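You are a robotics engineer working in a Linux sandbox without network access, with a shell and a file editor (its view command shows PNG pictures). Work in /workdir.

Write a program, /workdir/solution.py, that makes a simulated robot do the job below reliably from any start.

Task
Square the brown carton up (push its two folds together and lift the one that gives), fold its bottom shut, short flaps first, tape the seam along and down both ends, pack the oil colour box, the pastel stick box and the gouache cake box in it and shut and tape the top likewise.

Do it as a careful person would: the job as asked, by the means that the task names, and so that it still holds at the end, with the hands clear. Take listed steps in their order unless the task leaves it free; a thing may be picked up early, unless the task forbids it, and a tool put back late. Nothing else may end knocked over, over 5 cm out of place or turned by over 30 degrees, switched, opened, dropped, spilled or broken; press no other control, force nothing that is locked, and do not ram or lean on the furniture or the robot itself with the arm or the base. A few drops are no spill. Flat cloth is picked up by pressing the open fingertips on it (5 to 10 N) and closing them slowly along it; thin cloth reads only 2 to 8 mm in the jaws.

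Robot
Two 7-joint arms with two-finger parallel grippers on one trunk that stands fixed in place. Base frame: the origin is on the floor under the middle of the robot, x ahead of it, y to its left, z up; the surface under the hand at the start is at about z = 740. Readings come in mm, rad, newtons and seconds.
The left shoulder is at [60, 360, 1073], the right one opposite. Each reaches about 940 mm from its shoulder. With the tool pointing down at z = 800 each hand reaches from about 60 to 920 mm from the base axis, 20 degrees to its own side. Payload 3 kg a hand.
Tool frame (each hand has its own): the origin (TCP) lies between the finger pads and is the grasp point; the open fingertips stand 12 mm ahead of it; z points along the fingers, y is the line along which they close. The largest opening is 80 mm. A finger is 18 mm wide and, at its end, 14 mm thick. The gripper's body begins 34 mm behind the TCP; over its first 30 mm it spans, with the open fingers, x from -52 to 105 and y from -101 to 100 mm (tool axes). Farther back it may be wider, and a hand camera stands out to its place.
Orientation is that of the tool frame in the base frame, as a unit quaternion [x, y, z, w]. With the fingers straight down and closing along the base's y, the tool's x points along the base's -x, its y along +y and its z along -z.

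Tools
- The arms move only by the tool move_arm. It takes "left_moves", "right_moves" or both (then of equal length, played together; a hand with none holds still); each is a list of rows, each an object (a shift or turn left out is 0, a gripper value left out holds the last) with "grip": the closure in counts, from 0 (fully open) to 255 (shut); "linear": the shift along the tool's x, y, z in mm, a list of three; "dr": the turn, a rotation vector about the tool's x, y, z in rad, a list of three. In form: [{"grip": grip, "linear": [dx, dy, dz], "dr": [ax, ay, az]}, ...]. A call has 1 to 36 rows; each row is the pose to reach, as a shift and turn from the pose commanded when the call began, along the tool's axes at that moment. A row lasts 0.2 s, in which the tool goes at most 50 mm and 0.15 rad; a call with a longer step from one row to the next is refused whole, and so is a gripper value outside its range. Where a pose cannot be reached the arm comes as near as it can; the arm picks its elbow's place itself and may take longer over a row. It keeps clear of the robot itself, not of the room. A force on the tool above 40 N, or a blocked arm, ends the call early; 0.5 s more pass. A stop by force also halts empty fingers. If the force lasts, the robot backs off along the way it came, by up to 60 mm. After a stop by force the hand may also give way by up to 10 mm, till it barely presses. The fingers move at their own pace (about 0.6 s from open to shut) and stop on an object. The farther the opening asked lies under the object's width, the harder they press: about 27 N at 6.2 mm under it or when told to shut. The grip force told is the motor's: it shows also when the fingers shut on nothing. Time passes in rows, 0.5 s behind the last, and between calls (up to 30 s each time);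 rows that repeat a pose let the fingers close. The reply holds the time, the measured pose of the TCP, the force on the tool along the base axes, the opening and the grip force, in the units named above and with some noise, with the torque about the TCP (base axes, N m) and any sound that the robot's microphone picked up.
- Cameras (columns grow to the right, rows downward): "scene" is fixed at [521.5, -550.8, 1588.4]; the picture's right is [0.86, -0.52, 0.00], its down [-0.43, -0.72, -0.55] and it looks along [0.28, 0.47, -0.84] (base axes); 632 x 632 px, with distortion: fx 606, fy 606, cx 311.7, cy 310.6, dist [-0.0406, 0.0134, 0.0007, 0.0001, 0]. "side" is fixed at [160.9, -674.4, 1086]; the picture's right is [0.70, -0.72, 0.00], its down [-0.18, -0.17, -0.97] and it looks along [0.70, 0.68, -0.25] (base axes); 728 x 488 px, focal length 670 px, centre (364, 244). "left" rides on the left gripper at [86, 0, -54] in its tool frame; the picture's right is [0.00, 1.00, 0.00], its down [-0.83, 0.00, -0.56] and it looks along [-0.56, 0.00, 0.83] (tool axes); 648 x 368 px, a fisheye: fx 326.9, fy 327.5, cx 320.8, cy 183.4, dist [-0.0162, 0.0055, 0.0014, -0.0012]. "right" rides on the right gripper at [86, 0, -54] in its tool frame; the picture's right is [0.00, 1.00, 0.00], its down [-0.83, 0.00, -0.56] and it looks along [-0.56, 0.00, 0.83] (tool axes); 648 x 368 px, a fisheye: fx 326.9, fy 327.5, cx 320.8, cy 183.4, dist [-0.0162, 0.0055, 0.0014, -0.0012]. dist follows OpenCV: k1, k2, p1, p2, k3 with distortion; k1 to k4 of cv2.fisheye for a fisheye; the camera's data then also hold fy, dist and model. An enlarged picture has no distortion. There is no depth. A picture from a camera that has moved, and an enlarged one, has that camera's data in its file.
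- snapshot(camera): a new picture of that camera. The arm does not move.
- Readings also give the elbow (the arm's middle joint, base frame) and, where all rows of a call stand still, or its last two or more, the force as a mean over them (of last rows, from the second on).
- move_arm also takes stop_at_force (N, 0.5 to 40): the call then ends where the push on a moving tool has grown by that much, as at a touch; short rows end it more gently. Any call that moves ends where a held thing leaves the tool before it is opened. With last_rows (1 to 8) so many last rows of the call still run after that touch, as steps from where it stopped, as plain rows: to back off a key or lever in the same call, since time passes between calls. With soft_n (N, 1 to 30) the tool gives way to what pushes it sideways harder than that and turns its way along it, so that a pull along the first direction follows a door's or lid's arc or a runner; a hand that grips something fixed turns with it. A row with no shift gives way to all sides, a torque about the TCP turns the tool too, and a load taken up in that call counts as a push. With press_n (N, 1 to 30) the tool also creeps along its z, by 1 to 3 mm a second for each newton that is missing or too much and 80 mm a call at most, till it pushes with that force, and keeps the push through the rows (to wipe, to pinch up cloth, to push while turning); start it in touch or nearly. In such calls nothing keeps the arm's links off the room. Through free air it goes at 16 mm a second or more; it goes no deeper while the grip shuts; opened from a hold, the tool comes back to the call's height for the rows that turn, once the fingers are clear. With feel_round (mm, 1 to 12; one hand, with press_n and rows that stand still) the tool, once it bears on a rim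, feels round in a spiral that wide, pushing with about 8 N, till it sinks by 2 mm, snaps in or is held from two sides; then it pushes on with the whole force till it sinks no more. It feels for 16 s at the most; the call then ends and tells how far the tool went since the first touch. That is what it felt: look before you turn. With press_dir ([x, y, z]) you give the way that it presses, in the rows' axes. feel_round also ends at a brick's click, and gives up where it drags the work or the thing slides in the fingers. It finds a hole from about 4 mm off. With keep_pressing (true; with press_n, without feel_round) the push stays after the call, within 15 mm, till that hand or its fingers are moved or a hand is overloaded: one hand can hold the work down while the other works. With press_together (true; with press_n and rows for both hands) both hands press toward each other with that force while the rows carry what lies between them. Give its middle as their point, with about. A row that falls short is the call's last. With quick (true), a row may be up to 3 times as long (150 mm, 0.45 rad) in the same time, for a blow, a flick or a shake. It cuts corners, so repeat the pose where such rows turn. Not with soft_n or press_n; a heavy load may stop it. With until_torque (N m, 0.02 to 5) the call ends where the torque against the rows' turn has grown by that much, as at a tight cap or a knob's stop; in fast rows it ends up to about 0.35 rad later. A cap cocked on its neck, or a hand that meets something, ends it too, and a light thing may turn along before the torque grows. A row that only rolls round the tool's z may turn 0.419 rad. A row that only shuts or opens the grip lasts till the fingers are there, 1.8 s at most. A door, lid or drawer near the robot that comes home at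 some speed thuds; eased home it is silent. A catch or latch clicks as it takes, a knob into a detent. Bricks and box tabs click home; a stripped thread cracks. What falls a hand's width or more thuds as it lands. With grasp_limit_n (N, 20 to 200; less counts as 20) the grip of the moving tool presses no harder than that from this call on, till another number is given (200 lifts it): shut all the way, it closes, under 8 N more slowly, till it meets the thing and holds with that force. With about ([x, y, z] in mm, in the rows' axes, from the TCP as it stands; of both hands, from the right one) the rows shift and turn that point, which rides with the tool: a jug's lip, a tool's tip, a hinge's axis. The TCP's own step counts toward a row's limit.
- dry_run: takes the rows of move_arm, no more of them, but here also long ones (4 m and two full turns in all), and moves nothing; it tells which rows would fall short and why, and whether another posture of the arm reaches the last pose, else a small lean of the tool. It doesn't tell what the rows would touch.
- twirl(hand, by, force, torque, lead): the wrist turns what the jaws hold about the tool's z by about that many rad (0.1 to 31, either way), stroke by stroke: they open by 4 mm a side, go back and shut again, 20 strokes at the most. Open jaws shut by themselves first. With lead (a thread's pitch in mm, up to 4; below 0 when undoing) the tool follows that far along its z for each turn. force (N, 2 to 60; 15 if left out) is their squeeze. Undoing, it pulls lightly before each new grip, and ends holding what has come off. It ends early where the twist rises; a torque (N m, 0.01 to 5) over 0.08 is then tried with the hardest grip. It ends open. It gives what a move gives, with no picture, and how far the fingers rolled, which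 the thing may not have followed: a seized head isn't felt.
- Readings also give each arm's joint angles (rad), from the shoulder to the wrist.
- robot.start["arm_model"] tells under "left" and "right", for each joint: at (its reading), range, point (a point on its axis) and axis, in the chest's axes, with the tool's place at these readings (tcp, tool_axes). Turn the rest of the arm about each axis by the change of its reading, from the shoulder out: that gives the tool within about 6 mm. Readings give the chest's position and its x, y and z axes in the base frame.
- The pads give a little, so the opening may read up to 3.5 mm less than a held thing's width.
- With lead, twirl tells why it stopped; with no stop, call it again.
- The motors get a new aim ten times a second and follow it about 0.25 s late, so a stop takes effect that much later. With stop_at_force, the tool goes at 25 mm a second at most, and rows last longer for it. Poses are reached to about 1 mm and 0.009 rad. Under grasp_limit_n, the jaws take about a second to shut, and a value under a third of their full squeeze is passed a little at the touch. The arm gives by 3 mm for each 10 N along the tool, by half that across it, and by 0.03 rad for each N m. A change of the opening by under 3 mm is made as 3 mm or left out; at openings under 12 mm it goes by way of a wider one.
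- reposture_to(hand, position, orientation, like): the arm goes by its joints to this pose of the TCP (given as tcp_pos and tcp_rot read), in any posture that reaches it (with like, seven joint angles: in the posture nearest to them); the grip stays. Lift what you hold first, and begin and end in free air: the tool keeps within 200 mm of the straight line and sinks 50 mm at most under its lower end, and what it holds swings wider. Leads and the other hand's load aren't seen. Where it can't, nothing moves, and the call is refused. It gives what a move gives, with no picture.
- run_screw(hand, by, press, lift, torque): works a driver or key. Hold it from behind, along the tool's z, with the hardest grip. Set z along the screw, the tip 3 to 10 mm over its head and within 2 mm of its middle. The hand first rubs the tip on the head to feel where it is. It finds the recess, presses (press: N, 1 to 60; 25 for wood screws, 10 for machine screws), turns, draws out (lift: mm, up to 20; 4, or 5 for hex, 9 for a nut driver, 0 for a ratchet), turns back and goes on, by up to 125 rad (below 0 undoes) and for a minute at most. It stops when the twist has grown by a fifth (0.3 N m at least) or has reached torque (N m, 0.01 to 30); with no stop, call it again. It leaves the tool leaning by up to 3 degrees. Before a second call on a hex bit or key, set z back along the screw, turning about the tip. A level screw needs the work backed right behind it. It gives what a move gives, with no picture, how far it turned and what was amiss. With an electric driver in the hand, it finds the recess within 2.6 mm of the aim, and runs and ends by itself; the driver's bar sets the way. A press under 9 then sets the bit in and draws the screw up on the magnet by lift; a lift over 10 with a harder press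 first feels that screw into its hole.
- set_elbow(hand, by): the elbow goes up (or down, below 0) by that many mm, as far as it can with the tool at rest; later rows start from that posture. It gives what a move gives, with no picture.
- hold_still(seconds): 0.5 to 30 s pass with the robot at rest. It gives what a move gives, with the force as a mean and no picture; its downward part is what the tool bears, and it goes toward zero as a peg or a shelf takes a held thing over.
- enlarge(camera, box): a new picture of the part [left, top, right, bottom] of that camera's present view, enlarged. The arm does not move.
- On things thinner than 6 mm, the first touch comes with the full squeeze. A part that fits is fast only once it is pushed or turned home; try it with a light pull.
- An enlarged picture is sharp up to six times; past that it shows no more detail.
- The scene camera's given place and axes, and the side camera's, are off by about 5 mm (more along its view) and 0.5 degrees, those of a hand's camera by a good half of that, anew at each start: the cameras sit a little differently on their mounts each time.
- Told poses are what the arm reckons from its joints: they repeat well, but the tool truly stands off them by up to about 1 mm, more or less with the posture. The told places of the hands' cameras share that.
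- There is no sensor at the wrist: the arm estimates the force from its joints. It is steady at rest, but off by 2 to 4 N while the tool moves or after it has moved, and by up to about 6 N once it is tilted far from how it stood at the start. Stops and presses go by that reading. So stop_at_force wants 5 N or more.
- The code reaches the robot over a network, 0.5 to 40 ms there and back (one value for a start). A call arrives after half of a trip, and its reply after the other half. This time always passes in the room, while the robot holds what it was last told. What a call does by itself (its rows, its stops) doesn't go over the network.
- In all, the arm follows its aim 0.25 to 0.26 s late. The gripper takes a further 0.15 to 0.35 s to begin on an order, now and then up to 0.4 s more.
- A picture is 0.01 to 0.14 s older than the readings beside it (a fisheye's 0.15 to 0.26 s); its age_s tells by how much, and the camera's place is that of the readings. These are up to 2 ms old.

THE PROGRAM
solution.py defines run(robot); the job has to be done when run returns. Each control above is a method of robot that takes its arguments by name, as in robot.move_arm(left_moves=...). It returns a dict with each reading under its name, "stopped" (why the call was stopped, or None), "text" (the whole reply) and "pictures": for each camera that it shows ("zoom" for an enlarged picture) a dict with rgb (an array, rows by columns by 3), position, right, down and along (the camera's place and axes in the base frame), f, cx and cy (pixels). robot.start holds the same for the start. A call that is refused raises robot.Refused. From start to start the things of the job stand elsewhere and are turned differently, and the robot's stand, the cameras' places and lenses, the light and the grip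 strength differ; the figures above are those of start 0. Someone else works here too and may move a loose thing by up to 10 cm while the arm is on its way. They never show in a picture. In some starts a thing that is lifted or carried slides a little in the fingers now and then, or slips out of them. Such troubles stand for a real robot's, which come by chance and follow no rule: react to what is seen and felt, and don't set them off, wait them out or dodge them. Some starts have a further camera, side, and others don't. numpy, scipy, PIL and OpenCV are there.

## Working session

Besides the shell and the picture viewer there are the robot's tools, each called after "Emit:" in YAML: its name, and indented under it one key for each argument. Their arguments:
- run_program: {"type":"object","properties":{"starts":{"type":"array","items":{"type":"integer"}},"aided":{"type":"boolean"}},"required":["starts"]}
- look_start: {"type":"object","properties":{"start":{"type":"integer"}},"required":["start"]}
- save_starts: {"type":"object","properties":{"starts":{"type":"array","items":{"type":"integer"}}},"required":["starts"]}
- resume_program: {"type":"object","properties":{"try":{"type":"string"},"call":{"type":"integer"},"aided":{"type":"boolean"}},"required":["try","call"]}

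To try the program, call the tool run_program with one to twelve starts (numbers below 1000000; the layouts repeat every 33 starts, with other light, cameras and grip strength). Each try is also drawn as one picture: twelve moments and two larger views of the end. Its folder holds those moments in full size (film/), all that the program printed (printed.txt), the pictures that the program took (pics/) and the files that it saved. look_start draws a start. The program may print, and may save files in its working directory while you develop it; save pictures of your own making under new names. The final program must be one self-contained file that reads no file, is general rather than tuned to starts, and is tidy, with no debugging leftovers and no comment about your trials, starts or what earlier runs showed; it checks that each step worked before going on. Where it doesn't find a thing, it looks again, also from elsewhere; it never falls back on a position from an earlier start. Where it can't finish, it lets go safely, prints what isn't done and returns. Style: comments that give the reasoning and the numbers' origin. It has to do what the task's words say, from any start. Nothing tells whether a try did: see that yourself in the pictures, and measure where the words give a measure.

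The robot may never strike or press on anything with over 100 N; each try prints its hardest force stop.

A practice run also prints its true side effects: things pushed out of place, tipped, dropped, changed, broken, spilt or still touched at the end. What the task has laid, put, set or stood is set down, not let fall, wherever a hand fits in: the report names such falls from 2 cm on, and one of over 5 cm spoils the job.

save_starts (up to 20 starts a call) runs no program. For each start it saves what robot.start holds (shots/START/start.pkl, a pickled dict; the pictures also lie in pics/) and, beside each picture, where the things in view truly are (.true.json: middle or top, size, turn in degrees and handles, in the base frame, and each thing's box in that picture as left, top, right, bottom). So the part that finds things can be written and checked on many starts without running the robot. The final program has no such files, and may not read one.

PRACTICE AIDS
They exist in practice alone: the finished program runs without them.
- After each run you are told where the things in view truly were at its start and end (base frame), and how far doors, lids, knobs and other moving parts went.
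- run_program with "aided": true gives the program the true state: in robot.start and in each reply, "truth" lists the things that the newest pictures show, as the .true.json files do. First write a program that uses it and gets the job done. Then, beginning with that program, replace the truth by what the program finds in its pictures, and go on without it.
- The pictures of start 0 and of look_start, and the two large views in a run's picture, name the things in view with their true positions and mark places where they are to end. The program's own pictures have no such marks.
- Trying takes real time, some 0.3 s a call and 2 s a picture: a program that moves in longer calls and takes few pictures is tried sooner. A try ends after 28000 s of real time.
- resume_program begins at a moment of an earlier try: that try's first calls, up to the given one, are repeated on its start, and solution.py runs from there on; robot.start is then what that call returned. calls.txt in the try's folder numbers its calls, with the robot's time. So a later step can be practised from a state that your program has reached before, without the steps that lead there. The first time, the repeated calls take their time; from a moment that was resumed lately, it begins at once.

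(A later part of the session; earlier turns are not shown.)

```bash
cd /workdir; cat src/b_sight.py
```

```text
# ---------------------------------------------------------------- pictures

# Colours are (log R/G, log G/B), which light and shade leave as they are; the values are measured in white light.
BENCH_COLOUR = vec(0.13, 0.21)
HUES = {'blue': vec(-0.75, -0.6), 'red': vec(1.1, 0.22), 'green': vec(-0.7, 0.4), 'orange': vec(0.54, 1.27),
        'rim': vec(0.7, 0.65)}
BOX_HUES = dict(zip(BOXES, ('blue', 'red', 'green')))


@dataclass
class Camera:
    """What has been learnt about a hand's camera."""
    mount: np.ndarray = field(default_factory=lambda: np.zeros(6))    # its true shift and turn, in its own axes
    cast: np.ndarray = field(default_factory=lambda: np.zeros(2))     # its colour cast


class View:
    """One picture of a hand's camera."""

    def __init__(self, picture, opening, camera):
        self.picture, self.camera = picture, camera
        self.position = np.array(picture['position'], float)
        self.axes = np.column_stack([picture[axis] for axis in ('right', 'down', 'along')])
        log = np.log(cv2.GaussianBlur(picture['rgb'].astype(np.float32), (0, 0), 0.8) + 4)
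        self.light, self.colour = log.mean(axis=2), -np.diff(log, axis=2)
        layers = np.dstack([self.light, self.colour])
        self.slopes = [cv2.Sobel(layers, -1, dx, 1 - dx, scale=1 / 8) for dx in (1, 0)]
        # The fingers stand in the picture's lowest quarter, 1.4 pixels to either side for each mm of the opening.
        v, u = np.indices(self.light.shape)
        u, v = u - picture['cx'], v - picture['cy']
        self.clear = (((v < 78) | (np.abs(u) < 1.4 * opening - 8)) & (np.hypot(u, v) < 330)).astype(np.float32)
        self.clear[:2] = self.clear[-2:] = self.clear[:, :2] = self.clear[:, -2:] = 0

    def project(self, points, mount=None):
        mount, lens = self.camera.mount if mount is None else mount, self.picture
        p = ((points - self.position) @ self.axes - mount[:3]) @ Rotation.from_rotvec(np.radians(mount[3:])).as_matrix()
        radius = np.hypot(p[..., 0], p[..., 1]) + 1e-9
        angle = np.arctan2(radius, p[..., 2])
        scale = angle * np.polyval([*lens['dist'][3::-1], 1], angle ** 2) / radius
        return p[..., :2] * scale[..., None] * (lens['f'], lens['fy']) + (lens['cx'], lens['cy'])

    @staticmethod
    def sample(image, pixels):
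        return cv2.remap(image, pixels.astype(np.float32), None, cv2.INTER_LINEAR)

    def likeness(self, kind):
        """From 0 to 1, how much each pixel looks like card, like a white label, or like one of the hues."""
        colour = self.colour - self.camera.cast
        red, yellow = colour[..., 0], colour[..., 1]
        if kind == 'card':            # the two add up to 0.34 on the bench, to 0.67 on card and to more in its shade
            score = np.minimum((red + yellow - 0.42) / 0.14, np.minimum(red - 0.1, yellow - 0.6 * red) / 0.08)
        elif kind == 'white':
            score = np.minimum(0.26 - np.abs(red) - np.abs(yellow), self.light - np.median(self.light) - 0.1) / 0.1
        else:
            hue = unit(HUES[kind])
            least = max(BENCH_COLOUR @ hue, 0) * 1.5      # the bench and the card are warm themselves
            score = (colour @ hue - 1.5 * np.abs(colour @ (-hue[1], hue[0])) - least) / 0.25
        return np.clip(score, 0, 1).astype(np.float32)


class Plan:
    """A map of a level plane, to which all views add what they see of it."""
    CELL = 3.0

    def __init__(self, views, centre, reach):
        x, y = np.meshgrid(*(c + np.arange(-r, r, self.CELL) for c, r in zip(centre, reach)), indexing='ij')
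        self.points = np.dstack([x, y, np.full_like(x, centre[2])])
        self.views = [(view, view.project(self.points)) for view in views]

    def layer(self, kind):
        seen = sum(view.sample(view.clear, pixels) for view, pixels in self.views)
        return sum(view.sample(view.likeness(kind) * view.clear, pixels) for view, pixels in self.views) / np.maximum(seen, 1)

    def match(self, pattern, size, period):
        """Slides and turns a pattern over the map: its best Place and score.

        pattern(x, y) lists (kind, weight, region); the score adds up each kind's mean over its region by the weights.
        """
        cells = np.arange(-int(size / self.CELL), int(size / self.CELL) + 1) * self.CELL
        x, y = np.meshgrid(cells, cells, indexing='ij')
        layers = {kind: self.layer(kind) for kind, _, _ in pattern(x, y)}
        best = (None, -np.inf)
        for yaw in np.arange(-period / 2, period / 2, 5.0):
            cos, sin = cos_sin(yaw)
            kernels = dict.fromkeys(layers, 0)
            for kind, weight, region in pattern(cos * x + sin * y, cos * y - sin * x):
                kernels[kind] += weight * region / region.sum()
            score = sum(cv2.filter2D(layers[kind], -1, kernels[kind], borderType=cv2.BORDER_CONSTANT) for kind in layers)
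            cell = np.unravel_index(np.argmax(score), score.shape)
            if score[cell] > best[1]:
                best = (Place(self.points[cell], yaw), score[cell])
        return best


def within(x, y, length, width):
    return (np.abs(x) < length / 2) & (np.abs(y) < width / 2)


# ---------------------------------------------------------------- shapes, and fitting them to pictures

@dataclass
class Shape:
    edges: np.ndarray                                                       # pairs of points
    faces: np.ndarray = field(default_factory=lambda: np.zeros((0, 4, 3)))  # parallelograms that hide what is behind

    def __add__(self, other):
        return Shape(np.concatenate([self.edges, other.edges]), np.concatenate([self.faces, other.faces]))

    def moved(self, origin, rotation):
        return Shape(origin + self.edges @ rotation.T, origin + self.faces @ rotation.T)

    def points(self, count):
        """That many points along each edge."""
        k = (np.arange(count)[:, None] + 0.5) / count
        return self.edges[:, None, 0] * (1 - k) + self.edges[:, None, 1] * k

    def hides(self, points, eye):
        corner, u, v = self.faces[:, 0], self.faces[:, 1] - self.faces[:, 0], self.faces[:, 3] - self.faces[:, 0]
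        to_face = np.linalg.inv(np.stack([u, v, np.cross(u, v) / np.linalg.norm(np.cross(u, v), axis=1)[:, None]], 2))
        start = np.einsum('fij,fj->fi', to_face, eye - corner)
        rays = np.einsum('fij,...j->...fi', to_face, points - eye)
        crosses = start[:, 2] * (start + rays)[..., 2] < -0.5 * np.abs(start[:, 2])      # and ends 0.5 mm behind it
        hit = start[:, :2] - rays[..., :2] * (start[:, 2] / np.where(crosses, rays[..., 2], 1))[..., None]
        return (crosses & (np.abs(hit - 0.5) < 0.5).all(axis=-1)).any(axis=-1)


def sides(polygons):
    polygons = np.asarray(polygons, float)
    return np.stack([polygons, np.roll(polygons, -1, axis=-2)], axis=-2).reshape(-1, 2, 3)


def rectangle(length, width):
    return vec((1, 1, 0), (-1, 1, 0), (-1, -1, 0), (1, -1, 0)) * vec(length, width, 0) / 2


def carton_shape(skew, upper, lower):
    """Both faces of the walls and flaps, in the axes of Standing; the flaps' angles are in its order."""
    along, across = vec(LENGTH / 2, 0, 0), rot('z', skew) @ vec(0, WIDTH / 2, 0)
    faces = []
    for middle, half, drop, top, bottom in zip((-along, along, -across, across), (across, across, along, along),
                                               (SHORT_DROP, SHORT_DROP, 0, 0), upper, lower):
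        out = unit(vec(half[1], -half[0], 0))
        out *= np.sign(out @ middle)
        middle, slotted = middle + out * CARD / 2, half - 3 * unit(half)
        panels = [(middle - drop * UP, (2 * drop - WALL) * UP, half)]
        for hinge, way, (cos, sin) in ((-drop, UP, cos_sin(top)), (drop - WALL, -UP, cos_sin(bottom))):
            panels.append((middle + hinge * UP, FLAP * (cos * way - sin * out), slotted))
        for hinge, reach, side in panels:
            corners = vec(hinge - side, hinge + side, hinge + side + reach, hinge - side + reach)
            normal = unit(np.cross(side, reach)) * CARD / 2
            faces += [corners + normal, corners - normal]
    return Shape(sides(faces), np.array(faces))


def standing_shape(values, rim):
    """The carton on end, from x, y, yaw, skew and the four upper flaps' angles."""
    lower = np.full(4, 90 if rim == RIM_UPRIGHT else 0)
    return carton_shape(values[3], values[4:8], lower).moved(vec(*values[:2], rim), rot('z', values[2]))


def sleeve_shape(values):
    """The carton on a long wall, from that wall's x, y and yaw and the angle to which it is open, 2 when flat."""
    cos, sin = cos_sin(values[3])
    shape = carton_shape(90 - values[3], np.zeros(4), np.zeros(4))
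    shape = shape.moved(vec(WALL / 2, -WIDTH / 2 * cos, CARD + WIDTH / 2 * sin), np.roll(np.eye(3), 1, axis=0))
    return shape.moved(vec(*values[:2], TABLE), rot('z', values[2]))


def block(length, width, height):
    """A cuboid whose top lies about the origin."""
    top = rectangle(length, width)
    walls = np.concatenate([sides(top), sides(top)[:, ::-1] - height * UP], axis=1)
    return Shape(np.concatenate([walls[:, :2], walls[:, 1:3], walls[:, 2:]]), np.concatenate([[top], walls]))


def box_shape(values, name, floor=TABLE):
    """A box and the label on it, which leaves a border of about 7."""
    length, width, height = BOXES[name]
    shape = block(length, width, height) + Shape(sides(rectangle(0.89 * length, 0.78 * width)))
    return shape.moved(vec(*values[:2], floor + height), rot('z', values[2]))


def gun_shape(values):
    """The outer and inner rim of the roll, and the handle."""
    shape = Shape(sides([disc(GUN_ROLL, radius, GUN_ROLL[2]) for radius in (54, 38.5)]))
    shape += block(126, 21, 36).moved(vec(-90, GUN_GRIP[1], 18), np.eye(3))
    return shape.moved(vec(*values[:2], GUN_LEVEL), rot('z', values[2]))


def disc(centre, radius, *levels):
    ring = np.column_stack([*cos_sin(np.arange(0, 360, 30)), np.zeros(12)]) * 1.023      # its chords' mean radius is 1
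    return np.vstack([centre * vec(1, 1, 0) + radius * ring + z * UP for z in levels])


GUN_PARTS = {'handle': block(126, 22, 36).moved(vec(-90, GUN_GRIP[1], 18), np.eye(3)).edges.reshape(-1, 3),
             'roller': disc(GUN_ROLLER, ROLLER_RADIUS, -25, 25), 'roll': disc(GUN_ROLL, 54, -25, 25),
             'upper hub': disc(GUN_ROLL, 38, 25), 'lower hub': disc(GUN_ROLL, 38, -25),
             'plate': vec((-45, -32, -29), (-45, 19, -29), (45, 19, -29), (150, -45, -29), (140, -62, -29))}
# How it can come to rest, as (roll, pitch): on its plate, plate up, on roller and handle, and upside down on the roll
# of tape, with the handle on the bench, propped up by something, or in the air.
GUN_RESTS = [(0, 0), (180, 0), (90, -7), (-90, -22), (-90, 10), (-90, 50)]


def gun_on_bench(roll, turn):
    """The origin of the gun when it touches the bench, turned so and with the middle of its roll over that point."""
    origin = vec(*roll[:2], 0) - turn @ (GUN_ROLL * vec(1, 1, 0))
    return vec(*origin[:2], TABLE - (np.vstack(list(GUN_PARTS.values())) @ turn[2]).min())


PIECES = 5       # each edge is looked for in so many pieces


def edge_profiles(view, shape, reach):
    """For each piece of an edge that is in sight: which it is, its normal and its length in the picture, and how
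    plain an edge (0 to 1) the picture has there at each whole offset along that normal, out to `reach` pixels."""
    pixels = view.project(shape.points(PIECES * 4)).reshape(-1, 4, 2)
    run = pixels[:, 3] - pixels[:, 0]
    length = np.linalg.norm(run, axis=1) + 1e-9
    seen = (view.sample(view.clear, pixels).min(axis=1) > 0.99) & (length > 1)
    seen[seen] = ~shape.hides(shape.points(PIECES).reshape(-1, 3)[seen], view.position)
    pieces = np.flatnonzero(seen)
    if not len(pieces):
        return pieces, np.zeros((0, 2)), np.zeros(0), np.zeros((0, 2 * reach + 1))
    normals = run[seen, ::-1] * (-1, 1) / length[seen, None]
    probes = pixels[seen][:, None] + np.arange(-reach, reach + 1)[:, None, None] * normals[:, None, None]
    along_u, along_v = (view.sample(slope, probes.reshape(len(pieces), -1, 2)).reshape(len(pieces), -1, 4, 3).mean(axis=2)
                        for slope in view.slopes)
    slope = np.linalg.norm(along_u * normals[:, :1, None] + along_v * normals[:, 1:, None], axis=2)
    return pieces, normals, length[seen], slope ** 2 / (slope ** 2 + 0.04 ** 2)     # grain makes about 0.01 a pixel


def support(views, shape, reach=1):
    """How well, from 0 to 1, the pictures bear out the shape's edges."""
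    profiles = [edge_profiles(view, shape, reach)[2:] for view in views]
    return sum(length @ plain.max(axis=1) for length, plain in profiles) / (sum(length.sum() for length, _ in profiles) + 50)


def fit(views, make_shape, start, slack, reaches=(10, 7, 5, 3, 3, 2), cameras=()):
    """Moves a shape's edges onto the pictures' (Gauss-Newton, with a narrowing search for each piece's edge).

    slack is how far each value may be off at the start. The mounts of the given cameras are fitted along with them.
    """
    count = len(start)
    start = np.concatenate([start, *(camera.mount for camera in cameras)])
    slack = np.concatenate([slack, *([2.5, 2.5, 4, 0.3, 0.3, 0.3] for _ in cameras)])
    values, nudges = start.copy(), 0.05 * np.eye(len(start))
    mounts = {id(camera): slice(count + 6 * i, count + 6 * i + 6) for i, camera in enumerate(cameras)}
    for reach in reaches:
        shape = make_shape(values[:count])
        middles = [make_shape((values + nudge)[:count]).points(PIECES).reshape(-1, 3) if nudge[:count].any()
                   else shape.points(PIECES).reshape(-1, 3) for nudge in (0 * values, *nudges)]
        rows = []
        for view in views:
            pieces, normals, length, plain = edge_profiles(view, shape, reach + 1)
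            before, middle, after = plain[:, :-2], plain[:, 1:-1], plain[:, 2:]
            offsets = np.arange(-reach, reach + 1)
            peaks = middle * (middle > before) * (middle >= after) * np.exp(-(offsets / reach) ** 2)
            best = np.arange(len(pieces)), peaks.argmax(axis=1)
            offset = offsets[best[1]] + (after - before)[best] / (2 * (2 * middle - before - after)[best].clip(1e-6))
            mount = mounts.get(id(view.camera))
            pixels = [view.project(points[pieces], None if mount is None else (values + nudge)[mount])
                      for points, nudge in zip(middles, (0 * values, *nudges))]
            slopes = np.einsum('vpi,pi->pv', np.array(pixels[1:]) - pixels[0], normals) / 0.05
            rows.append((slopes, offset.clip(-reach, reach), peaks[best] * np.minimum(length / 20, 1)))
        slopes, offset, weight = (np.concatenate(part) for part in zip(*rows))
        step = 0 * values
        for width in (reach, reach / 2, reach / 3, reach / 3):
            weighted = slopes.T * weight / (1 + ((offset - slopes @ step) / width) ** 2) ** 2
            step = np.linalg.solve(weighted @ slopes + np.diag(slack ** -2.0),
                                   weighted @ offset + (start - values) / slack ** 2)
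        values = values + step
        for camera in cameras:
            camera.mount = values[mounts[id(camera)]]
    return values[:count]


def descend(misfit, start, steps, tries):
    """The values near the start with the least misfit, which is counted in pixels."""
    simplex = np.vstack([start, start + np.diag(steps)])
    return minimize(misfit, start, method='Nelder-Mead',
                    options={'initial_simplex': simplex, 'xatol': 1.0, 'fatol': 20.0, 'maxfev': tries}).x


def match_outline(views, make_shape, start, steps):
    """Moves a shape until it covers most of what looks like card, and least else. It works from far off."""
    maps = [cv2.resize((view.likeness('card') - 0.5) * view.clear, None, fx=0.5, fy=0.5, interpolation=cv2.INTER_AREA)
            for view in views]

    def misfit(values):
        borders = Shape(sides(make_shape(values).faces[::2])).points(4).reshape(-1, 16, 3)
        total = 0.0
        for view, card in zip(views, maps):
            covered = np.zeros(card.shape, np.uint8)
            for border in view.project(borders):
                cv2.fillPoly(covered, [np.int32(border * 8)], 1, shift=4)
            total -= card[covered > 0].sum()
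        return total

    return descend(misfit, start, steps, 200)


def as_values(place):
    return vec(*place.origin[:2], place.yaw)


def as_place(values, height):
    return Place(vec(*values[:2], height), values[2])


# ---------------------------------------------------------------- finding the things

def learn_cast(views):
    """The commonest colour on the bench's plane is the bench's."""
    plan = Plan(views, vec(720, -50, TABLE), (170, 600))
    colours = np.concatenate([view.sample(view.colour, pixels)[view.sample(view.clear, pixels) > 0.99]
                              for view, pixels in plan.views])
    colour = np.percentile(colours, 30, axis=0)
    for _ in range(5):
        colour = np.median(colours[np.abs(colours - colour).max(axis=1) < 0.06], axis=0)
    return colour - BENCH_COLOUR


def find_rims(views):
    """The x of the bench's front edge and the y of its left end, from its orange edge band."""
    plan = Plan(views, vec(650, 100, TABLE), (300, 600))
    rim, x, y = plan.layer('rim'), plan.points[:, 0, 0], plan.points[0, :, 1]
    front = x[np.argmax(rim[:, y < 200].mean(axis=1))]
    left = y[np.argmax(rim[x > front + 20].mean(axis=0) * (y > 150))]
    return front, left


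def find_box(views, name, centre, reach, floor=TABLE):
    """A white label in a border of the box's colour."""
    (length, width, height), hue = BOXES[name], BOX_HUES[name]

    def pattern(x, y):
        label = within(x, y, length - 14, width - 14)
        return [(hue, 1, within(x, y, length, width) & ~label), (hue, -0.7, label), ('white', 0.5, label)]

    place, score = Plan(views, vec(*centre[:2], floor + height), reach).match(pattern, 70, 180)
    if score < 0.4:
        return None
    values = fit(views, lambda v: box_shape(v, name, floor), as_values(place), vec(4, 4, 4), (5, 4, 3, 2))
    return as_place(values, floor + height)


def find_gun(views, centre, reach):
    """An orange roll on a red hub, with a red handle beside it."""
    def pattern(x, y):
        radius = np.hypot(x, y)
        return [('orange', 0.4, (radius > 40) & (radius < 54)), ('red', 0.3, radius < 37),
                ('red', 0.3, within(x + GUN_ROLL[0] + 90, y + GUN_ROLL[1] - GUN_GRIP[1], 120, 22))]

    roll, score = Plan(views, vec(*centre[:2], GUN_LEVEL + 20), reach).match(pattern, 190, 360)
    if score < 0.65:
        return None
    start = as_values(Place(roll.at(*-GUN_ROLL), roll.yaw))
    return as_place(fit(views, gun_shape, start, vec(6, 6, 5), (8, 6, 4, 3, 2)), GUN_LEVEL)


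def spot_gun(views, centre, reach):
    """Roughly where the roll of a fallen gun is and which way the gun points, by each view, the plainest first."""
    def pattern(x, y):
        return [('orange', 0.4, np.hypot(x, y) < 60), ('red', 0.3, np.hypot(x, y) < 40),
                ('red', 0.8, within(x + 130, y, 100, 30)), ('red', -0.4, within(x + 130, y, 100, 110))]

    found = [Plan([view], vec(*centre[:2], GUN_LEVEL + 10), reach).match(pattern, 190, 360) for view in views]
    return [place for place, _ in sorted(found, key=lambda result: -result[1])]


def find_fallen_gun(views, guesses):
    """Paints the gun into the pictures in each way that it can rest, and keeps what covers most red and orange.

    The result is the Place of its roll, its turn within that, and the share of the painting that the pictures bear out.
    """
    even = 0.3        # the share from which painting pays: glare may take the colour from half of the gun
    maps = [(np.dstack([np.full_like(view.clear, even), view.likeness('red'), view.likeness('orange')]) - even)
            * view.clear[..., None] for view in views]

    def resting(values, roll):
        return rot('y', values[3] if abs(roll) == 90 else 0) @ rot('x', roll)

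    def cover(values, roll):
        turn = rot('z', values[2]) @ resting(values, roll)
        origin = gun_on_bench(values, turn)
        total = area = 0.0
        for view, colours in zip(views, maps):
            layers = [('handle', 1), ('roller', 2), ('roll', 2)]
            layers += [('upper hub', 1)] if (view.position - origin) @ turn[:, 2] > 0 else [('lower hub', 1), ('plate', 0)]
            canvas = np.zeros(view.clear.shape, np.uint8)
            for part, colour in layers:
                pixels = view.project(origin + GUN_PARTS[part] @ turn.T)
                cv2.fillConvexPoly(canvas, cv2.convexHull(np.int32(pixels * 16)), colour, shift=4)
            rows, columns = np.nonzero(canvas)
            total += colours[rows, columns, canvas[rows, columns]].sum()
            area += view.clear[rows, columns].sum()
        return total, area

    def improve(values, roll, steps):
        values = descend(lambda v: -cover(v, roll)[0], values, steps, 120)
        return cover(values, roll), values, roll

    rough = [improve(np.r_[as_values(guess), pitch], roll, vec(25, 25, 12, 3)) for guess in guesses for roll, pitch in GUN_RESTS]
    rough.sort(key=lambda result: result[0])
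    (total, area), values, roll = max((improve(values, roll, vec(-8, -8, -5, 8)) for _, values, roll in rough[-4:]),
                                      key=lambda result: result[0])
    return as_place(values, TABLE), resting(values, roll), (total + even * area) / (area + 500)


def find_flat(views):
    """The flat carton, as the values of sleeve_shape. The slots between its flaps tell which way round it lies."""
    def pattern(x, y):
        inside = within(x, y, *FLAT_SIZE)
        return [('card', 1, inside), ('card', -0.5, within(x, y, FLAT_SIZE[0] + 40, FLAT_SIZE[1] + 40) & ~inside)]

    place, score = Plan(views, vec(720, -120, TABLE + 9), (380, 540)).match(pattern, 250, 180)
    if score < 0.55:
        return None
    ways = [Place(place.origin, place.yaw + turn) for turn in (0, 180)]
    fits = [fit(views, sleeve_shape, vec(*way.at(0, WIDTH / 2)[:2], wrap(way.yaw), 2), vec(8, 8, 4, 0.05)) for way in ways]
    return min(fits, key=lambda values: slot_brightness(views, values))


def slot_brightness(views, values):
    wall = as_place(values, TABLE + 11)
    slots = np.array([[wall.at(x, LENGTH / 2 - WIDTH + y) for y in np.arange(-6, 6.5)] for x in (-110, -90, -70, 70, 90, 110)])
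    total = 0.0
    for view in views:
        pixels = view.project(slots)
        light = view.sample(view.light, pixels)[view.sample(view.clear, pixels).min(axis=1) > 0.99]
        total += (light.min(axis=1) - light.max(axis=1)).sum()
    return total


def find_sleeve(views, guess):
    """The opened carton on its long wall, as the values of sleeve_shape."""
    starts = [guess] + [match_outline(views, sleeve_shape, vec(*guess[:3], angle), vec(20, 20, 8, 10)) for angle in (5, 35, 70)]
    fits = [fit(views, sleeve_shape, start, vec(10, 10, 5, 6)) for start in starts]
    return max(fits, key=lambda values: support(views, sleeve_shape(values)))


def find_shut(views, guess):
    """The carton on end with its upper flaps down, and its support; none if the dark inside shows between them."""
    def shape(values):
        return standing_shape(np.r_[values, 0, 90, 90, 90, 90], guess.origin[2])

    starts = as_values(guess), match_outline(views, shape, as_values(guess), vec(20, 20, 8))
    values = max((fit(views, shape, start, vec(10, 10, 5)) for start in starts), key=lambda v: support(views, shape(v)))
    carton = Standing(vec(*values[:2], guess.origin[2]), values[2], 0.0, np.full(4, 90.0))
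    spots = np.array([[carton.at(x, y, CARD / 2) for x in (0, 10, 20)] for y in (-55, -45, -35, 35, 45, 55)])
    even = all(np.ptp(np.median(view.sample(view.light, view.project(spots)), axis=1)) < 0.4 for view in views)
    return carton, even * support(views, shape(values))


def find_standing(views, guess):
    """The carton on end, and its support."""
    rim, flaps = guess.origin[2], np.array(guess.flaps, float)
    if flaps.min() == 90:
        carton, score = find_shut(views, guess)
        if score:
            return carton, score
        flaps = vec(60, 60, 45, 45)       # as they spring back

    def shape(values):
        return standing_shape(values, rim)

    def settle(start):
        values = fit(views, shape, np.r_[start, flaps], vec(10, 10, 5, 5, 2, 2, 2, 2), (10, 7, 5))
        for index in (6, 7, 4, 5):        # a flap may stand anywhere, so it is swung through its whole range
            tries = [np.where(np.arange(8) == index, angle, values) for angle in np.arange(-44, 90, 4.0)]
            values = max(tries, key=lambda v: support(views, shape(v), 2) - 3e-4 * abs(v[index] - flaps[index - 4]))
        values = fit(views, shape, values, vec(5, 5, 3, 3, 4, 4, 4, 4), (6, 4, 3, 2))
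        return values, support(views, shape(values))

    start = np.r_[as_values(guess), guess.skew]
    rough = match_outline(views, lambda v: shape(np.r_[v, flaps]), start, vec(20, 20, 8, 8))
    values, score = max(map(settle, (start, rough)), key=lambda result: result[1])
    return Standing(vec(*values[:2], rim), values[2], values[3], values[4:]), score


def shows_tape(view, carton, stations):
    """For each (x, z) on the shut carton's middle line, whether it is redder than the card beside it.

    Tape adds 0.07 to log R/G where it glares and 0.25 where it does not.
    """
    across = rot('z', carton.skew)[:, 1]
    points = np.array([[carton.at(*(vec(x, 0, z) + y * across)) for y in (-12, -7, 7, 12, -52, -42, 42, 52)]
                       for x, z in stations])
    pixels = view.project(points)
    red = view.sample(view.colour, pixels)[..., 0]
    return (red[:, :4].mean(axis=1) - np.median(red[:, 4:], axis=1) > 0.045) & (view.sample(view.clear, pixels).min(axis=1) > 0.99)


def calibrate(views, flat, gun, boxes):
    """Fits the cameras' mounts so that all views agree on the things, whose sizes are known."""
    def scene(values):
        shape = sleeve_shape(np.r_[values[:3], 2]) + gun_shape(values[3:6])
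        for name, box in zip(boxes, values[6:].reshape(-1, 3)):
            shape += box_shape(box, name)
        return shape

    start = np.concatenate([flat[:3], *map(as_values, (gun, *boxes.values()))])
    cameras = list({id(view.camera): view.camera for view in views}.values())
    fit(views, scene, start, np.full(len(start), 5.0), (6, 5, 4, 3, 3, 2, 2), cameras)
```

```bash
cd /workdir; cat src/b_eyes.py; cat src/z_dev.py src/y_run.py
```

```text
class Eyes:
    """Takes the hands' cameras to where they see well, and finds things in their pictures."""
    BENCH = (vec(720, -50), (300, 720))       # middle and reach of all that the arms can get at
    VANTAGES = ((0, 0), (40, 20), (60, -30))  # how much higher and farther out a look at the carton is tried again
    SUPPORTED = 0.44                          # a shape in its right place has over 0.6, in a wrong one under 0.3

    def __init__(self, robot, arms):
        self.robot, self.arms = robot, arms
        self.cameras = {hand: Camera() for hand in HANDS}

    def shoot(self, *hands):
        self.arms.rest()                      # a picture is up to 0.26 s old, and the arm lags by as much
        return [View(self.robot.snapshot(camera=hand)['pictures'][hand], self.arms.opening(hand), self.cameras[hand])
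                for hand in hands]

    def overview(self, hands=HANDS, shift=0.0):
        """Three views of the bench for each hand, from above the tallest thing on it and turned three ways."""
        arms, views = self.arms, []
        arms.move({hand: [(arms.aim[hand][0] * vec(1, 1, 0) + 1120 * UP, None)] for hand in hands})
        for x, y, z, yaw in ((520, 170, 1100, 55), (470, 320, 1180, 0), (640, 170, 1080, -90)):
            arms.travel_together({hand: (vec(x + shift, -90 + OUTWARD[hand] * y, z + abs(shift)), OUTWARD[hand] * yaw, 0)
                                  for hand in hands}, opening=80)
            views += self.shoot(*hands)
        arms.park(*hands)
        return views

    def survey(self):
        """The bench's front edge and left end, the flat carton, the gun and the boxes."""
        for shift in (0, 40, -40):
            views = self.overview(shift=shift)
            for camera in self.cameras.values():
                camera.cast = learn_cast([view for view in views if view.camera is camera])
            flat, gun = find_flat(views), find_gun(views, *self.BENCH)
            boxes = {name: find_box(views, name, *self.BENCH) for name in BOXES}
            if flat is not None and gun and all(boxes.values()):
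                calibrate(views, flat, gun, boxes)
                return *find_rims(views), self.middle_of(flat), gun, boxes
        raise Trouble('not all things were found on the bench')

    def search(self, what, hand, find):
        """Looks from where the hand is, then from 120 higher, then all over the bench."""
        found = find(self.shoot(hand), False)
        if found is None:
            self.arms.shift(hand, vec(-40, 0, 120), opening=80)
            found = find(self.shoot(hand), False)
        for hands, shift in (([hand], 0), (HANDS, 40)):
            if found is None:
                found = find(self.overview(hands, shift), True)
        if found is None:
            raise Trouble(f'the {what} is not to be seen')
        return found

    def box(self, name, guess, hand='left'):
        return self.search(name, hand, lambda views, anywhere: find_box(
            views, name, *(self.BENCH if anywhere else (guess.origin, (220, 220)))))

    def gun(self, guess):
        """The gun where it lies on its plate under the right hand; None if it does not."""
        return find_gun(self.shoot('right'), guess.origin, (320, 320))

    def fallen_gun(self, guess):
        """The Place of the gun's roll and the gun's turn within that, from two views above where it seems to be."""
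        for shift in (0, 40, -40, 0, 40):
            views, way = [], (guess.origin - SHOULDER['right']) * vec(1, 1, 0)
            ray = Place(SHOULDER['right'], bearing(way))
            for side in (-1, 1):
                self.arms.travel('right', ray.at(np.clip(np.linalg.norm(way) - 130 + shift, 400, 740), 80 * side + shift, 20),
                                 ray.yaw - 25 * side, opening=80)
                views += self.shoot('right')
            roll, rest, score = find_fallen_gun(views, spot_gun(views, guess.origin, (330, 330)))
            if score > 0.38 and roll.is_near(guess, 110, 360):
                return roll, rest
            guess = roll if score > 0.38 else spot_gun(self.overview(shift=shift), *self.BENCH)[0]
        raise Trouble('the tape gun is not to be seen')

    @staticmethod
    def middle_of(flat):
        return Place(as_place(flat, TABLE).at(0, -WIDTH / 2), flat[2])

    def flat(self, guess):
        self.arms.travel('right', guess.origin + vec(-130, 0, 340), 0, opening=80)
        return self.middle_of(self.search('flat carton', 'right', lambda views, _: find_flat(views)))

    def hover(self, place, height, hands=HANDS, shift=0.0):
        """From the two sides, and with the cameras outward, each hand sees the whole carton and not the other hand."""
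        self.arms.travel_together({hand: (place.at(shift - 50, OUTWARD[hand] * 140) * vec(1, 1, 0) + height * UP,
                                          place.yaw - 90 * OUTWARD[hand], 0) for hand in hands}, opening=80)
        return self.shoot(*hands)

    def lying(self, guess):
        """The sleeve's lower wall, and the angle to which it is open."""
        for higher, shift in self.VANTAGES:
            views = self.hover(Place(guess.at(0, 30), guess.yaw), 1120 + higher, HANDS, shift)
            values = find_sleeve(views, np.r_[as_values(guess), 70])
            if support(views, sleeve_shape(values)) > self.SUPPORTED:
                return as_place(values, TABLE), values[3]
        raise Trouble('the carton does not lie as it should')

    def standing(self, guess, hands=HANDS):
        for higher, shift in self.VANTAGES:
            views = self.hover(guess, guess.origin[2] + 255 + higher, hands, shift)
            carton, score = find_standing(views, guess)
            if score > self.SUPPORTED and np.linalg.norm(carton.origin - guess.origin) < 60:
                return carton
            if score > self.SUPPORTED:
                guess = carton
        raise Trouble('the carton does not stand as it should')

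    def taped(self, carton):
        """Whether tape lies 45 down the near end, all along the seam, and 45 down the far end."""
        seam = [(x, CARD / 2) for x in range(-100, 101, 20)]
        along, tails = np.zeros(len(seam), bool), []
        for end, x, z, yaw, lean in ((-1, -140, 110, 0, 0), (1, 115, 65, 180, 8)):       # the far end is just in reach
            self.arms.travel('right', carton.at(x, 0, z), carton.yaw + yaw, lean, opening=80)
            view, = self.shoot('right')
            along |= shows_tape(view, carton, seam)
            tails.append(shows_tape(view, carton, [(end * (END + CARD / 2), -z) for z in (15, 30, 45)]).all())
        return tails[0], along.all(), tails[1]

    def packed(self, name, carton, floor):
        """Where the box lies in the carton, seen by the left hand as it comes up out of it; None if it is not there."""
        return find_box(self.shoot('left'), name, carton.origin, (160, 160), floor)


# ================= dev only
import json, os, pickle, sys, traceback
np.set_printoptions(precision=1, suppress=True, linewidth=200)
def things(r):
    t = r.get('truth') or []
    return {x['name']: x for x in (t if isinstance(t, list) else t['things'])}
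def brief(T):
    c = T.get('brown carton', {}); g = lambda n: T.get('brown carton ' + n, {}).get('now', np.nan)
    return (f"C{np.array(c.get('centre', [0]), int)} y{c.get('yaw')} t{c.get('tilt')} phi{g('right wall'):.0f} b " + ' '.join(f"{g(w + ' bottom flap'):.0f}" for w in ('right', 'left', 'back', 'front'))
            + ' t ' + ' '.join(f"{g(w + ' top flap'):.0f}" for w in ('right', 'left', 'back', 'front')))
def roller_true(arms):
    T = things(arms.last); g = T.get('red tape gun')
    if not g or arms.holding['right'] != 'gun': return ''
    c, h = vec(*g['centre']), vec(*g['handles'][0]); p, r = arms.pose('right'); ty = r[:, 1]
    d = c - h; ex = unit(d - (d @ ty) * ty)
    return f"TW{np.degrees(np.arcsin(ex @ r[:, 2])):.0f},{(c + 140.5 * ex - 51 * ty - p) @ r - (-179.5, -33.5, 0)}".replace(' ', '_')
_call0 = Arms._call
def _call(self, method, **a):
    _call0(self, method, **a)
    f = sys._getframe(1)
    while f.f_back and not isinstance(f.f_locals.get('self'), (Job, Eyes)): f = f.f_back
    hs = [h for h in HANDS if h + '_moves' in a or a.get('hand') == h] or HANDS
    extra = [l[:140] for l in self.last['text'].split('\n') if not l.startswith(('t:', 'left_', 'left j', 'right_', 'right j', 'chest', 'stops so'))]
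    qs = lambda h: min(min(q - lo, hi - q) for q, lo, hi in zip(np.degrees(self.last[h + '_joint angles']), (-166, -101, -166, 4, -166, -35, -211), (166, 101, 166, 176, 166, 181, 121)))
    with open('log.txt', 'a') as o:
        print(f"{self.last['t']:.1f} {f.f_code.co_name}:{f.f_lineno}", *[f"{h[0].upper()}{self.pose(h)[0]}F{self.force(h)}o{self.opening(h):.1f}g{self.last[h + "_grasp_force"]:.0f}m{qs(h):.0f}" for h in hs], brief(things(self.last)) if 'truth' in self.last else '', roller_true(self), *extra, *[np.degrees(self.last[h + '_joint angles']).astype(int) for h in hs if qs(h) < 15], file=o)
Arms._call = _call
def keep(job, stage):
    st = {k: v for k, v in job.__dict__.items() if k not in ('arms', 'eyes') and not callable(v)}
    st = dict(stage=stage, t=job.arms.last['t'], job=plain(st), aim=dict(job.arms.aim), holding=dict(job.arms.holding), eyes={h: dict(c.__dict__) for h, c in job.eyes.cameras.items()},
              pos=[job.arms.pose(h)[0] for h in HANDS])
    with open('states.pkl' if 'mock' in os.getcwd() else '/workdir/tmp/states.pkl', 'ab') as o: o.write(pickle.dumps(st))
    note(f"== {stage} at t={st['t']:.1f}")
def plain(x):
    if isinstance(x, Place): return ('@', type(x).__name__, dict(x.__dict__))
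    if isinstance(x, dict): return {k: plain(v) for k, v in x.items()}
    return x
def unplain(x):
    if isinstance(x, tuple) and len(x) == 3 and isinstance(x[0], str) and x[0] == '@': return globals()[x[1]](**x[2])
    if isinstance(x, dict): return {k: unplain(v) for k, v in x.items()}
    return x
def restore(job):
    if job.arms.last['t'] < 1: return None
    best = None
    with open('/workdir/tmp/states.pkl', 'rb') as f:
        while True:
            try: st = pickle.load(f)
            except EOFError: break
            d = abs(st['t'] - job.arms.last['t']) * .3 + sum(np.linalg.norm(p - job.arms.pose(h)[0]) for p, h in zip(st['pos'], HANDS))
            if best is None or d <= best[0] + .05: best = (d, st)
    st = best[1]; print('restored', st['stage'], 'mismatch', round(best[0], 1))
    job.__dict__.update(unplain(st['job'])); job.__dict__.pop('open_bench', 0); job.arms.aim = st['aim']; job.arms.holding = st['holding']; job.eyes.cameras.update({h: Camera(**d) for h, d in st['eyes'].items()})
    return st['stage']
#EDGES=[550,450,450,450,500,450,550,450,500,550,500,500,450,500,550,450,500,500,450,550,450,500,500,500,550,500,550,450,500,450,550,500,450]
def note(*a):
    with open('log.txt', 'a') as o: print('  #', *a, file=o)

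class Spy:
    """logs pictures and compares what Eyes find with the truth (if aided)"""
    def __init__(self, robot, arms): self.r = robot; self.arms = arms; self.pics = []; self.T = {}; self.n = 0
    def __getattr__(self, k): return getattr(self.r, k)
    def snapshot(self, camera):
        r = self.r.snapshot(camera=camera); self.T.update(things(r)); self.pics.append({**r['pictures'][camera], 'hand': camera, 'opening': self.arms.opening(camera)}); return r
def true_standing(T):
    P = lambda n: vec(*T['brown carton' + n]['centre'])
    f, k = P(''), P(' back wall'); c = (f + k) / 2; es = (f - k) * np.sign((f - k)[1])
    yaw = wrap(T['brown carton']['yaw'], 0, 180); end = 'bottom' if c[2] > 830 else 'top'
    out = Standing(vec(c[0], c[1], 0), yaw, wrap(bearing(es) - 90 - yaw), np.full(4, np.nan))
    for w in ('right', 'left', 'back', 'front'):
        t = T.get(f'brown carton {w} {end} flap')
        if t: p = out.local(vec(*t['pivot'])); out.flaps[int(p[0] > 0) if w in ('right', 'left') else 2 + int(p[1] > 0)] = t['now']
    return out
def sv(c): return np.r_[c.origin[:2], c.yaw, c.skew, c.flaps]
def spied(kind):
    f0 = getattr(Eyes, kind)
    def f(self, *a):
        if not isinstance(self.robot, Spy): self.robot = Spy(self.robot, self.arms)
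        s = self.robot; s.pics, s.T = [], {}; out = 'failed'
        try:
            out = f0(self, *a); return out
        finally:
            s.n += 1; os.makedirs('obs', exist_ok=True); T = s.T
            g = next((x for x in a if isinstance(x, Place)), None)
            pickle.dump(dict(kind=kind, pics=s.pics, truth=T, guess=plain(g), args=[plain(x) for x in a], cams={h: dict(c.__dict__) for h, c in self.cameras.items()}), open(f'obs/{s.n:03d}_{kind}.pkl', 'wb'))
            tv = lambda n: vec(*T[n]['centre'][:2], T[n]['yaw']); val = out; err = ''
            try:
                if kind == 'survey': val = (out[:2], [c.mount for c in self.cameras.values()]); err = [as_values(out[2]) - as_values(self.middle_of(tv('brown carton') + (0, 0, 90)))] + [wrap(as_values(b) - tv(n), 0, 180) for n, b in out[4].items()]
                elif kind in ('box', 'packed'): val = (a[0][:3], as_values(out)); err = wrap(val[1] - tv(a[0]), 0, 180)
                elif kind == 'fallen_gun': val = (as_values(out[0]), out[1][2]); err = np.r_[gun_on_bench(out[0].origin, out[0].turn @ out[1])[:2], out[0].yaw] - tv('red tape gun')
                elif kind == 'gun': val = as_values(out); err = val - tv('red tape gun')
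                elif kind == 'flat': val = as_values(out); err = val - as_values(self.middle_of(tv('brown carton') + (0, 0, 90)))
                elif kind == 'lying': val = np.r_[as_values(out[0]), out[1]]; err = val[:3] - tv('brown carton') - (0, 0, 90)
                elif kind == 'standing': val = sv(out); err = val - sv(true_standing(T))
            except Exception: pass
            note(f'{s.n} {kind}[{len(s.pics)}]', val, 'ERR', err)
    setattr(Eyes, kind, f)
for _k in ('survey', 'box', 'gun', 'fallen_gun', 'flat', 'lying', 'standing', 'taped', 'packed'): spied(_k)

STOP = None
def staged(name):
    f0 = getattr(Job, name)
    def f(self, *a, **k):
        try: out = f0(self, *a, **k)
        except Stop: raise
        except Exception:
            if name in TOP: note(''.join(traceback.format_exc().splitlines(True)[-7:]))
            raise
        self.done = getattr(self, 'done', []) + [name]
        keep(self, name)
        if name == STOP: raise Stop
        return out
    setattr(Job, name, f)
class Stop(BaseException): pass
TOP = ('survey', 'clear_bench', 'erect', 'shut_and_tape', 'turn_over', 'pack')
for _n in TOP + ('square_up', 'crease_short_flap', 'centre', 'fold_long_flaps', 'hold_seam', 'tape', 'turn_round', 'slide_shut', 'tumble_gun', 'fetch_gun', 'spread_long_flaps', 'put_in', 'back_off'): staged(_n)
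_run, _init = run, Job.__init__
def run(robot):
    def init(self, robot):
        _init(self, robot); restore(self); todo = list(TOP[:5]) + ['pack', 'shut_and_tape']; skip = []
        for n in getattr(self, 'done', []):
            if n == todo[0]: skip.append(todo.pop(0))
        for n in set(skip):
            def once(n=n):
                if n in skip: return skip.remove(n)
                return getattr(Job, n)(self)
            self.__dict__[n] = once
        if skip and getattr(self, 'done')[-1] in ('tape', 'back_off', 'put_in', 'hold_seam') and self.carton: self.look()
    Job.__init__ = init
    with suppress(Stop): _run(robot)
```

```bash
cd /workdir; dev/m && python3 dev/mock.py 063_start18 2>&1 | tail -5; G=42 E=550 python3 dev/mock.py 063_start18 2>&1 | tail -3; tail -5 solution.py
```

```text
The carton is packed, shut and taped.

mock ended t 836 calls 453
('right', 'crease_short_flap', 1302, 'f') 701
('right', 'tape', 1628, 'f') 701
mock ended t 853 calls 458
                return getattr(Job, n)(self)
            self.__dict__[n] = once
        if skip and getattr(self, 'done')[-1] in ('tape', 'back_off', 'put_in', 'hold_seam') and self.carton: self.look()
    Job.__init__ = init
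    with suppress(Stop): _run(robot)
```

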